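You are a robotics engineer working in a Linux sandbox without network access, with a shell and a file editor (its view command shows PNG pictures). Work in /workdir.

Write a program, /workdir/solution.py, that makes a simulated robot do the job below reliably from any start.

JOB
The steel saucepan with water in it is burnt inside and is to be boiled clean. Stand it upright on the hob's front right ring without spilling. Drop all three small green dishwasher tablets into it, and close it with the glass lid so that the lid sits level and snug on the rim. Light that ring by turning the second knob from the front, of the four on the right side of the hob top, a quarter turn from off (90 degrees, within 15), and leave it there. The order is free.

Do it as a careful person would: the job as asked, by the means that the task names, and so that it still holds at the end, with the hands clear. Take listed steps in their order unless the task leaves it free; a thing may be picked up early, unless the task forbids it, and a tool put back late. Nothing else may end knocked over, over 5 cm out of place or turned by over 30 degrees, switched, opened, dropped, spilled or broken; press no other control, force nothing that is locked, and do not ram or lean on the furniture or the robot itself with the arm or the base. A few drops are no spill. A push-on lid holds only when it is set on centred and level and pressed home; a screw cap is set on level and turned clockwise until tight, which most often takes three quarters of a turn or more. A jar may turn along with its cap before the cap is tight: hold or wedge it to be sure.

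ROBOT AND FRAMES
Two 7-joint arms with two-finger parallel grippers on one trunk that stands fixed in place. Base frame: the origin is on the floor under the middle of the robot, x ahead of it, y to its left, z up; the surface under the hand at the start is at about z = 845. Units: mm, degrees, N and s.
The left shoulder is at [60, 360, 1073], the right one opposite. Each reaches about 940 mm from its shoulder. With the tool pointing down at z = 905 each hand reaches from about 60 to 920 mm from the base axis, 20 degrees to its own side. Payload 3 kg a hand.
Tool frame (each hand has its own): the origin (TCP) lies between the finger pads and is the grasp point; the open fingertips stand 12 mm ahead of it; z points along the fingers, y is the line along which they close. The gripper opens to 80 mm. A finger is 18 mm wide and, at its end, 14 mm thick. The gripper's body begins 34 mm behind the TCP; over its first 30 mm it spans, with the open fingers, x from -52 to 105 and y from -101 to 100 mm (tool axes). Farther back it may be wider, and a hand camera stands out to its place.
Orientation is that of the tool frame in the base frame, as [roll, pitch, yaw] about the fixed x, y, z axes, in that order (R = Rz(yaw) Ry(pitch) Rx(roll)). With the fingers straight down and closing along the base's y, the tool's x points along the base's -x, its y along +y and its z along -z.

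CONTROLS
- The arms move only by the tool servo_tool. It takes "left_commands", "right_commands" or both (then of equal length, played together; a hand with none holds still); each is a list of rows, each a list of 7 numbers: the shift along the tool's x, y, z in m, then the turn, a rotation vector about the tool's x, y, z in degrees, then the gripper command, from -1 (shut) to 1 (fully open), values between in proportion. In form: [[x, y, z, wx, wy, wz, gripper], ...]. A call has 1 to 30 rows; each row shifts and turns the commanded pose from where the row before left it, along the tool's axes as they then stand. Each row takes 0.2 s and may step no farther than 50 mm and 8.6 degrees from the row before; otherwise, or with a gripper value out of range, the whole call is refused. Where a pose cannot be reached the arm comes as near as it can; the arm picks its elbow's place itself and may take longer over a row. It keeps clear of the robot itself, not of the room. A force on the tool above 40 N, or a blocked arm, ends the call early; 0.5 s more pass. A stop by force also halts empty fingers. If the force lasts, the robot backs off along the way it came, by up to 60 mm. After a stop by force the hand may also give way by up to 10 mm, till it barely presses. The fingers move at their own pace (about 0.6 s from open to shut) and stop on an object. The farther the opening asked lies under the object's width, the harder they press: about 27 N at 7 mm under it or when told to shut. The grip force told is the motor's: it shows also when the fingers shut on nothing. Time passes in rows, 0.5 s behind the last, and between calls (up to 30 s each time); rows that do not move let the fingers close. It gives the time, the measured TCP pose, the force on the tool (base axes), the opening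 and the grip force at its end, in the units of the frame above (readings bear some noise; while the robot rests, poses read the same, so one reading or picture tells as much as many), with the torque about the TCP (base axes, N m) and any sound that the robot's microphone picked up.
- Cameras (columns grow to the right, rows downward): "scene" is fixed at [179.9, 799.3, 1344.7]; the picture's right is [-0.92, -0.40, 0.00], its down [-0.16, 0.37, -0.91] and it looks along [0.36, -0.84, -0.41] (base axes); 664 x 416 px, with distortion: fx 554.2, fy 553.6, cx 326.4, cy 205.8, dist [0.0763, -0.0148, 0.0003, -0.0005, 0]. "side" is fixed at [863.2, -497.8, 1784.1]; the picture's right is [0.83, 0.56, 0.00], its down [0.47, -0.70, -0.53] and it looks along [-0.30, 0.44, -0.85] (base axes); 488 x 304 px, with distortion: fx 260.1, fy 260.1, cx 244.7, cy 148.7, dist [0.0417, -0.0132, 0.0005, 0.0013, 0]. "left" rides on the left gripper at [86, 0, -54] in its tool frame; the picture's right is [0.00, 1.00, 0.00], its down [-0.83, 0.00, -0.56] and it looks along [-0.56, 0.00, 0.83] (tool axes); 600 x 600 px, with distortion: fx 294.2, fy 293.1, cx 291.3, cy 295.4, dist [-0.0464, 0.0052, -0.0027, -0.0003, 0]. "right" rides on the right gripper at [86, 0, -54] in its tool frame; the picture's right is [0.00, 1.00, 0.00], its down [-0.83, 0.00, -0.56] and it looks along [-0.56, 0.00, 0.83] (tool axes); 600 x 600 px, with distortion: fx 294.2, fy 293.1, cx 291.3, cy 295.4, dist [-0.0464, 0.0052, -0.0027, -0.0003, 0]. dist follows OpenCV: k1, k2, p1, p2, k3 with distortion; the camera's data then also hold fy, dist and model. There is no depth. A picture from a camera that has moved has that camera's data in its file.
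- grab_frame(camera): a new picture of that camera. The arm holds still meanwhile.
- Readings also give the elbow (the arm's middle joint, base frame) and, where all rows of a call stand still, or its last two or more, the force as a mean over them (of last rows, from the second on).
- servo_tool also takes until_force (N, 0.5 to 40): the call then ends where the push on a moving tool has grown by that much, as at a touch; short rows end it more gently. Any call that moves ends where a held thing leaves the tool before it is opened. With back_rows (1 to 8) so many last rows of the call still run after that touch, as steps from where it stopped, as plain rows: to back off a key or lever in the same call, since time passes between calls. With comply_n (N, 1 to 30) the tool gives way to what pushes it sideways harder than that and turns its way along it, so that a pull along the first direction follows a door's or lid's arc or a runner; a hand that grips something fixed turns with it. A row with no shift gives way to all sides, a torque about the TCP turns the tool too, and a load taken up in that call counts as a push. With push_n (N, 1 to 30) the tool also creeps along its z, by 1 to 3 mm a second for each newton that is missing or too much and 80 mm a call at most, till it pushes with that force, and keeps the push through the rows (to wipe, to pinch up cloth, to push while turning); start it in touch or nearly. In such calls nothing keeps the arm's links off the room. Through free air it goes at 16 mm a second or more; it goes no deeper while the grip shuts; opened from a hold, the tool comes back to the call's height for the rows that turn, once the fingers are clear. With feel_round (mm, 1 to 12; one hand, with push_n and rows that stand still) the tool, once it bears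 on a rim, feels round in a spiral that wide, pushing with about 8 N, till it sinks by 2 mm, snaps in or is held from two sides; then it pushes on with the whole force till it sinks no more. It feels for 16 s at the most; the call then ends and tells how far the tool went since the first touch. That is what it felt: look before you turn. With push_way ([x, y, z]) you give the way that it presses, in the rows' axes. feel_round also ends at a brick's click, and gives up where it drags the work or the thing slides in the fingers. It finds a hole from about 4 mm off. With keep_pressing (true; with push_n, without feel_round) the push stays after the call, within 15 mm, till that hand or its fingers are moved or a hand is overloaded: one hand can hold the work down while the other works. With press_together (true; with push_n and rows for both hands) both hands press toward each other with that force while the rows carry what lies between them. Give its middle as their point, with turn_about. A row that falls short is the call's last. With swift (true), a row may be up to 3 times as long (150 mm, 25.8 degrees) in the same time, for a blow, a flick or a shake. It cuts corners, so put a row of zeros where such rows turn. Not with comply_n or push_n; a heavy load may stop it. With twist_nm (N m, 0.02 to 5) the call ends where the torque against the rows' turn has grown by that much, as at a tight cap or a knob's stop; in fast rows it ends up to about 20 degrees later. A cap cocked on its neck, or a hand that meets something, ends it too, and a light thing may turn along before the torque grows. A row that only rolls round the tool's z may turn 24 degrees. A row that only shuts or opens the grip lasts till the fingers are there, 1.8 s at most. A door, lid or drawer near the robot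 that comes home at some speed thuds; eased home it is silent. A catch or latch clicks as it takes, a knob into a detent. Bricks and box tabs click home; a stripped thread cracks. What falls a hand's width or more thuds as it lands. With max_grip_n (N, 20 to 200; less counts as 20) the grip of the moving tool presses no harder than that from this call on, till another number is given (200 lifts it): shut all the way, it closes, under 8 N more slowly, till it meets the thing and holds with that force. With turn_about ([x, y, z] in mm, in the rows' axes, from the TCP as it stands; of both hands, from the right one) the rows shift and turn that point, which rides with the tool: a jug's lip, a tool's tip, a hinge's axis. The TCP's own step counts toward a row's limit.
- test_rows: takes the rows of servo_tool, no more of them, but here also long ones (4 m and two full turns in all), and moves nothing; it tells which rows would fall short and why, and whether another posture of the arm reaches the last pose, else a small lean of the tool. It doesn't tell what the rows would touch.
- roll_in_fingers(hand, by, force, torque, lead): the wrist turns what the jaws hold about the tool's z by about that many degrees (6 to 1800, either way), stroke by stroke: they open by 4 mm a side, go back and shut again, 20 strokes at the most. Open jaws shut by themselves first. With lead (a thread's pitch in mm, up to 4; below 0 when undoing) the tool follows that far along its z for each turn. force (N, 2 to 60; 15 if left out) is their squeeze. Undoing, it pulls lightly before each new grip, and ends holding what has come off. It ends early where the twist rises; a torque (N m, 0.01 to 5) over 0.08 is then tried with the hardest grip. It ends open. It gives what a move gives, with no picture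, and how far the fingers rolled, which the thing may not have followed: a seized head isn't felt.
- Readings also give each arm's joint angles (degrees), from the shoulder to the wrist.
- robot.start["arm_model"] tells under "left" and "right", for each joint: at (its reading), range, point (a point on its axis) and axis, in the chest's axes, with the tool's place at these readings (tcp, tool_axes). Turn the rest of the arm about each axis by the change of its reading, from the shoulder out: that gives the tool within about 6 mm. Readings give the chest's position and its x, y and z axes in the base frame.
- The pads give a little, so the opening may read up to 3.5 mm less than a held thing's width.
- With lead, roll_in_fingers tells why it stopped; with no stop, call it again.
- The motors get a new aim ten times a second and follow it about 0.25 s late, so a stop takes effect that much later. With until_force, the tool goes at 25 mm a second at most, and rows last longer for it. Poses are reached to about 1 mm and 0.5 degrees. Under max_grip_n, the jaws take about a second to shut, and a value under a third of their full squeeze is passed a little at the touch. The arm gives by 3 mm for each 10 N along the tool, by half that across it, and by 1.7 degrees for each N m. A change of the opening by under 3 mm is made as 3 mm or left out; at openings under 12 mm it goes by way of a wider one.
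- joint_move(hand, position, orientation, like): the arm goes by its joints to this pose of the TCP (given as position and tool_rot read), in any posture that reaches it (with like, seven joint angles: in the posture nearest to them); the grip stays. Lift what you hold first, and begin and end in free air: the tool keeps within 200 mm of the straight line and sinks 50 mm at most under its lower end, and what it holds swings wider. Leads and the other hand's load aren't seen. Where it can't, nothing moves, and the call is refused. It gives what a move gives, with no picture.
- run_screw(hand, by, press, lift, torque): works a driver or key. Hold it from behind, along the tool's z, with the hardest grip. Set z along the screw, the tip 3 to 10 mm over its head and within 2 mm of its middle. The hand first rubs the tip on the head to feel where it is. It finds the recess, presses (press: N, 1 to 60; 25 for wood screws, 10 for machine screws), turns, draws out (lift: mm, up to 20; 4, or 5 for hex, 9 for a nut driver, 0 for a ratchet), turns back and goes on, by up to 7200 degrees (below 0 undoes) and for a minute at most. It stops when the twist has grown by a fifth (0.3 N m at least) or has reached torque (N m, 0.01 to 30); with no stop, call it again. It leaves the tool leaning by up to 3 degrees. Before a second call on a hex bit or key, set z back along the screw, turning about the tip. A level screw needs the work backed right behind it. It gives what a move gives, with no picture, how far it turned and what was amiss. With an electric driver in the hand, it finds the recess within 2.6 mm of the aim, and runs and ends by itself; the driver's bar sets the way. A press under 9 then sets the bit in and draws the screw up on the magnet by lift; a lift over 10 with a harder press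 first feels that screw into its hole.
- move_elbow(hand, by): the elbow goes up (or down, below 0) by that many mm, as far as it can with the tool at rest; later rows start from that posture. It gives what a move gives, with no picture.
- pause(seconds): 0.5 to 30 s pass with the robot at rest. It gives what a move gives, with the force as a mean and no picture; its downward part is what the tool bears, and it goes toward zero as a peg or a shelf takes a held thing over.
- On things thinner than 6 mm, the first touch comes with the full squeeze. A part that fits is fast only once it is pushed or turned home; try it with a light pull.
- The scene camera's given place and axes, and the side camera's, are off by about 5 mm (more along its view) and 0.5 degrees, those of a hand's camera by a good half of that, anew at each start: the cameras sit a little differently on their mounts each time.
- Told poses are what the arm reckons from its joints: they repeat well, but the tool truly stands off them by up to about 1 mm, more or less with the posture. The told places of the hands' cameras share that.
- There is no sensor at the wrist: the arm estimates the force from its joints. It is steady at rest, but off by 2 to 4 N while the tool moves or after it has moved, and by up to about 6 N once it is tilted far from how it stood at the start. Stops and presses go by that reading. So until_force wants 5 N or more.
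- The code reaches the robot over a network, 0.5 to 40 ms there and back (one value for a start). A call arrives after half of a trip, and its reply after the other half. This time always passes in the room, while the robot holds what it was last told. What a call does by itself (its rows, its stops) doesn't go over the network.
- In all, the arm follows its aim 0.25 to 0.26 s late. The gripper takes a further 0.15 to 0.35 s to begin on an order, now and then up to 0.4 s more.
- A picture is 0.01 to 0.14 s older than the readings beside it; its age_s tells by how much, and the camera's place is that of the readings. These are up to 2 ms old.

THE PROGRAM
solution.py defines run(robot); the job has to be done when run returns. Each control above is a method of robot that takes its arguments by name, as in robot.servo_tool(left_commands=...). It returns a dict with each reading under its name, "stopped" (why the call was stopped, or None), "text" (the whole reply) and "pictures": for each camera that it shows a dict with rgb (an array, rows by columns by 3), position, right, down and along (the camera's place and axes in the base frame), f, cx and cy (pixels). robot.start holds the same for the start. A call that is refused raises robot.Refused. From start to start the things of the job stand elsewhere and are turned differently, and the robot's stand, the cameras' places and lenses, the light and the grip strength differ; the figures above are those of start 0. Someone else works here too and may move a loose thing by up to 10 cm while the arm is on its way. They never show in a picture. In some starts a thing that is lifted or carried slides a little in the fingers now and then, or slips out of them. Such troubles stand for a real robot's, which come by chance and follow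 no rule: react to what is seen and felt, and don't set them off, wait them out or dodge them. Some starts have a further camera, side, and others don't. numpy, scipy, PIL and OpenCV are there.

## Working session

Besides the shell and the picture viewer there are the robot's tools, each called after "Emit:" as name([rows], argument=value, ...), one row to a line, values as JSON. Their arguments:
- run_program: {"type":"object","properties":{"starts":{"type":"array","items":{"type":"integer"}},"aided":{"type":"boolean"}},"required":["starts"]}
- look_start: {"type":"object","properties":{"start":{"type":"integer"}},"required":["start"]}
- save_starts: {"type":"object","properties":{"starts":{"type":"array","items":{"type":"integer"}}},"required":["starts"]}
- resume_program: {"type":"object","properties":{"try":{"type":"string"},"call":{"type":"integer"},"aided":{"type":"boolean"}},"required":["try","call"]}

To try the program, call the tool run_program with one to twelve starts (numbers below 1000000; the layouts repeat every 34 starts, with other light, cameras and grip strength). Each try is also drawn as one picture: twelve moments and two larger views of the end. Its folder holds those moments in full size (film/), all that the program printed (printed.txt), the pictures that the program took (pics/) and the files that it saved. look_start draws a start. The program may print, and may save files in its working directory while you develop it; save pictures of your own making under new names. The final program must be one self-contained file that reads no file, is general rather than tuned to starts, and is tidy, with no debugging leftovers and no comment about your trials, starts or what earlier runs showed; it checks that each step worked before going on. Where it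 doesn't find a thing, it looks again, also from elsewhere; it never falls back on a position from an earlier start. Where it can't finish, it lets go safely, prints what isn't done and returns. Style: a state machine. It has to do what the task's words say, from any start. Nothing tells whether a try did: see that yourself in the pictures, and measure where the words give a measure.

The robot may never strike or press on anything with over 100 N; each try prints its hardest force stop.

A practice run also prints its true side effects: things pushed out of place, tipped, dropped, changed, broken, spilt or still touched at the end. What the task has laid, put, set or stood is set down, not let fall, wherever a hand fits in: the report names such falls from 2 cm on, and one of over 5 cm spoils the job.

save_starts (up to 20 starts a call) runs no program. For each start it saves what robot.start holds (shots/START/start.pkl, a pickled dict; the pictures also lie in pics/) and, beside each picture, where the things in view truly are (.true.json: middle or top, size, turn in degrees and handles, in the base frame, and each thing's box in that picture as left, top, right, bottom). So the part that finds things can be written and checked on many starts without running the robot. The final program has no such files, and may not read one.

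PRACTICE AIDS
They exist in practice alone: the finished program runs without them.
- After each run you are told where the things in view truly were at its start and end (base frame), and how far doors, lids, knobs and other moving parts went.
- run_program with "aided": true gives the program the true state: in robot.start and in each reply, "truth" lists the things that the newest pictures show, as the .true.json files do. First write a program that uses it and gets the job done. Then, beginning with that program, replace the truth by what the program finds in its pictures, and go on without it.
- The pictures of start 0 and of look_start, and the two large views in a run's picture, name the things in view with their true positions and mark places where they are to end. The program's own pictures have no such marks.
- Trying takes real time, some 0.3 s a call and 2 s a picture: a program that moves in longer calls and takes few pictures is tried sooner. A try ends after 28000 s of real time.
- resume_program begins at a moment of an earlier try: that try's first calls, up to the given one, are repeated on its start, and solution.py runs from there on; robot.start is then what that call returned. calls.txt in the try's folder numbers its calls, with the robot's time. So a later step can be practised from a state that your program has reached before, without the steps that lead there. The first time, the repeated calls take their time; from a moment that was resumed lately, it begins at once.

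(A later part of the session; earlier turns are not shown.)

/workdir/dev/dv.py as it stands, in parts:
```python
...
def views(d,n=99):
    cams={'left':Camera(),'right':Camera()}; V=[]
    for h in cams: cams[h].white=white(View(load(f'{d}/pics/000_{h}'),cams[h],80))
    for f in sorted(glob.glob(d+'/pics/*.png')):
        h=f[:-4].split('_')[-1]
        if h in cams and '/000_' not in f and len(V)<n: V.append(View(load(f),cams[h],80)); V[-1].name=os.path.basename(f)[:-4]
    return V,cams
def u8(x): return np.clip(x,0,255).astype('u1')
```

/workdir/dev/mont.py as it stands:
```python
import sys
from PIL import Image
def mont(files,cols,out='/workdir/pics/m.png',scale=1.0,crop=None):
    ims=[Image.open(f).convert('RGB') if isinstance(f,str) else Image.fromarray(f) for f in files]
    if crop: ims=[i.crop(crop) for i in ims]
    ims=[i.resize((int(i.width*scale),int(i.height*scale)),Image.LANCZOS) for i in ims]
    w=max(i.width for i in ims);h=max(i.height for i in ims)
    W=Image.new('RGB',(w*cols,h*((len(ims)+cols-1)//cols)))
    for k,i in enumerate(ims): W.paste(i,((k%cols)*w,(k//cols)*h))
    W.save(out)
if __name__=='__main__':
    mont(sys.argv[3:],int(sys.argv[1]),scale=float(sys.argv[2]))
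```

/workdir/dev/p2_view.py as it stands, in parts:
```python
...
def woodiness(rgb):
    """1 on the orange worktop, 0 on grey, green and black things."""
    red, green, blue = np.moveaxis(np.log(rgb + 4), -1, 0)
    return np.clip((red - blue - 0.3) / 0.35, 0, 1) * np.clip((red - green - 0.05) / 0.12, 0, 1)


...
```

View /workdir/pics/m.png

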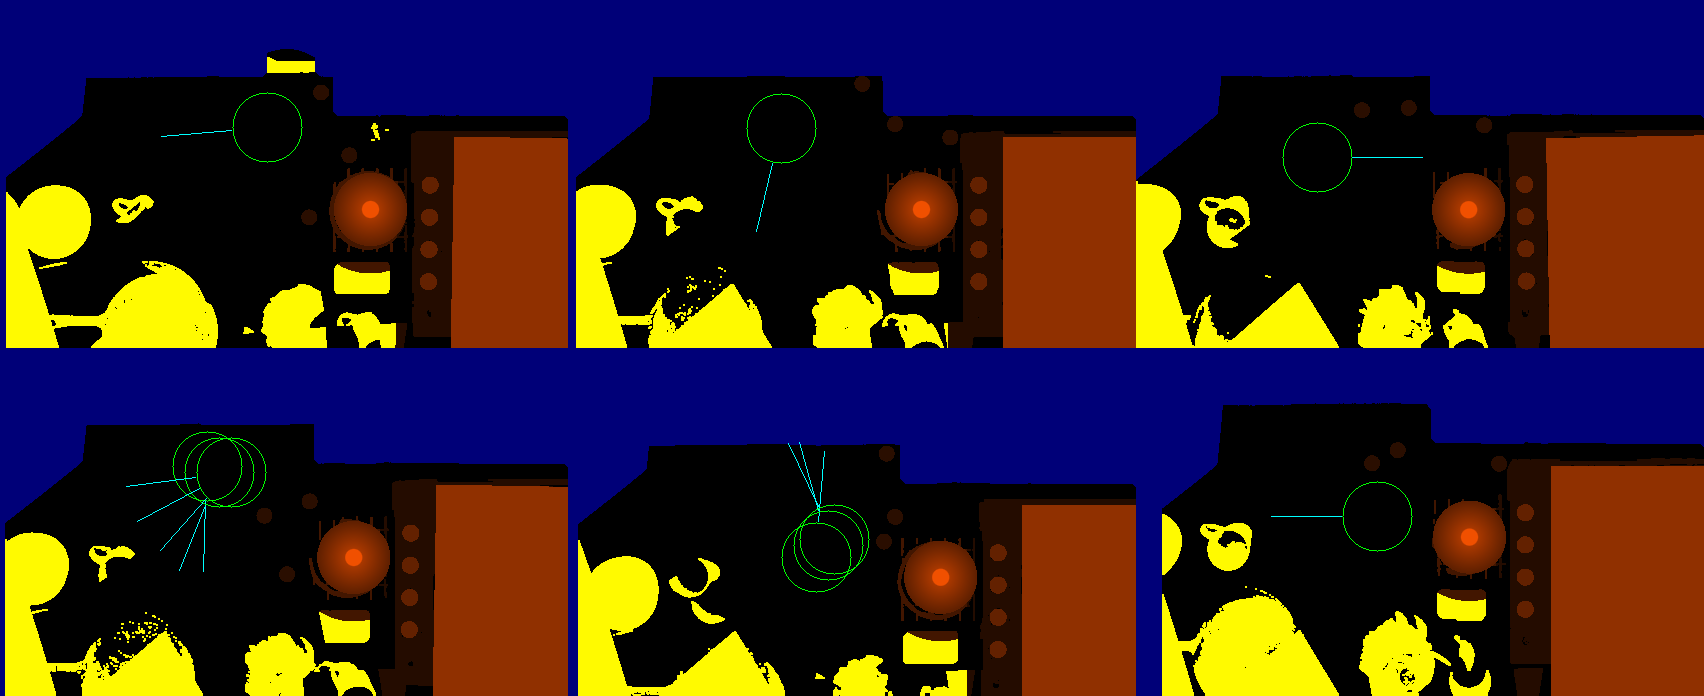

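```bash
cd /workdir/dev && cat > t.py <<'E'
from dv import *
np.set_printoptions(precision=2)
rows=[]
for s in (2,9,14,19):
    d=f'/workdir/runs/008_start{s}'; vs,cams=views(d)
    row=[]
    for v in (vs[0],vs[2],vs[3]):
        rgb=cv2.GaussianBlur(v.rgb,(0,0),1.2); L=np.log(rgb+4)
        f=np.dstack([L[...,0]-L[...,1],L[...,1]-L[...,2],L[...,1]])
        w=(woodiness(rgb)>0.7)&(v.clear>0); m=np.median(f[w],0)
        print(s,m,np.percentile(f[w]-m,[2,98],axis=0).T.ravel())
        dd=f-m
        im=u8(np.dstack([128+dd[...,0]*500,128+dd[...,1]*250,128+dd[...,2]*100]))
        row.append(cv2.resize(im[:400],None,fx=0.75,fy=0.75))
    row.append(cv2.resize(u8(vs[2].rgb[:400]),None,fx=0.75,fy=0.75))
    rows.append(np.hstack(row))
Image.fromarray(np.vstack(rows)).save('/workdir/pics/m.png')
E
python3 t.py
```

```text
2 [0.32 0.47 4.96] [-0.07  0.09 -0.18  0.43 -1.72  0.22]
2 [0.37 0.56 4.65] [-0.08  0.08 -0.25  0.58 -0.88  0.23]
2 [0.38 0.57 4.63] [-0.11  0.09 -0.23  0.68 -0.87  0.29]
9 [0.37 0.56 4.64] [-0.12  0.08 -0.27  0.55 -1.68  0.27]
9 [0.39 0.71 4.57] [-0.11  0.08 -0.37  0.61 -0.91  0.28]
9 [0.4  0.73 4.46] [-0.17  0.08 -0.33  0.64 -0.8   0.26]
14 [0.37 0.59 4.57] [-0.11  0.09 -0.32  0.54 -1.74  0.25]
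14 [0.4  0.75 4.48] [-0.13  0.08 -0.4   0.57 -0.99  0.32]
14 [0.4  0.77 4.39] [-0.18  0.09 -0.37  0.6  -0.85  0.3 ]
19 [0.36 0.63 4.63] [-0.11  0.08 -0.35  0.51 -1.63  0.24]
19 [0.42 0.76 4.43] [-0.12  0.08 -0.34  0.56 -0.95  0.23]
19 [0.42 0.78 4.32] [-0.21  0.09 -0.37  0.59 -0.81  0.29]
```

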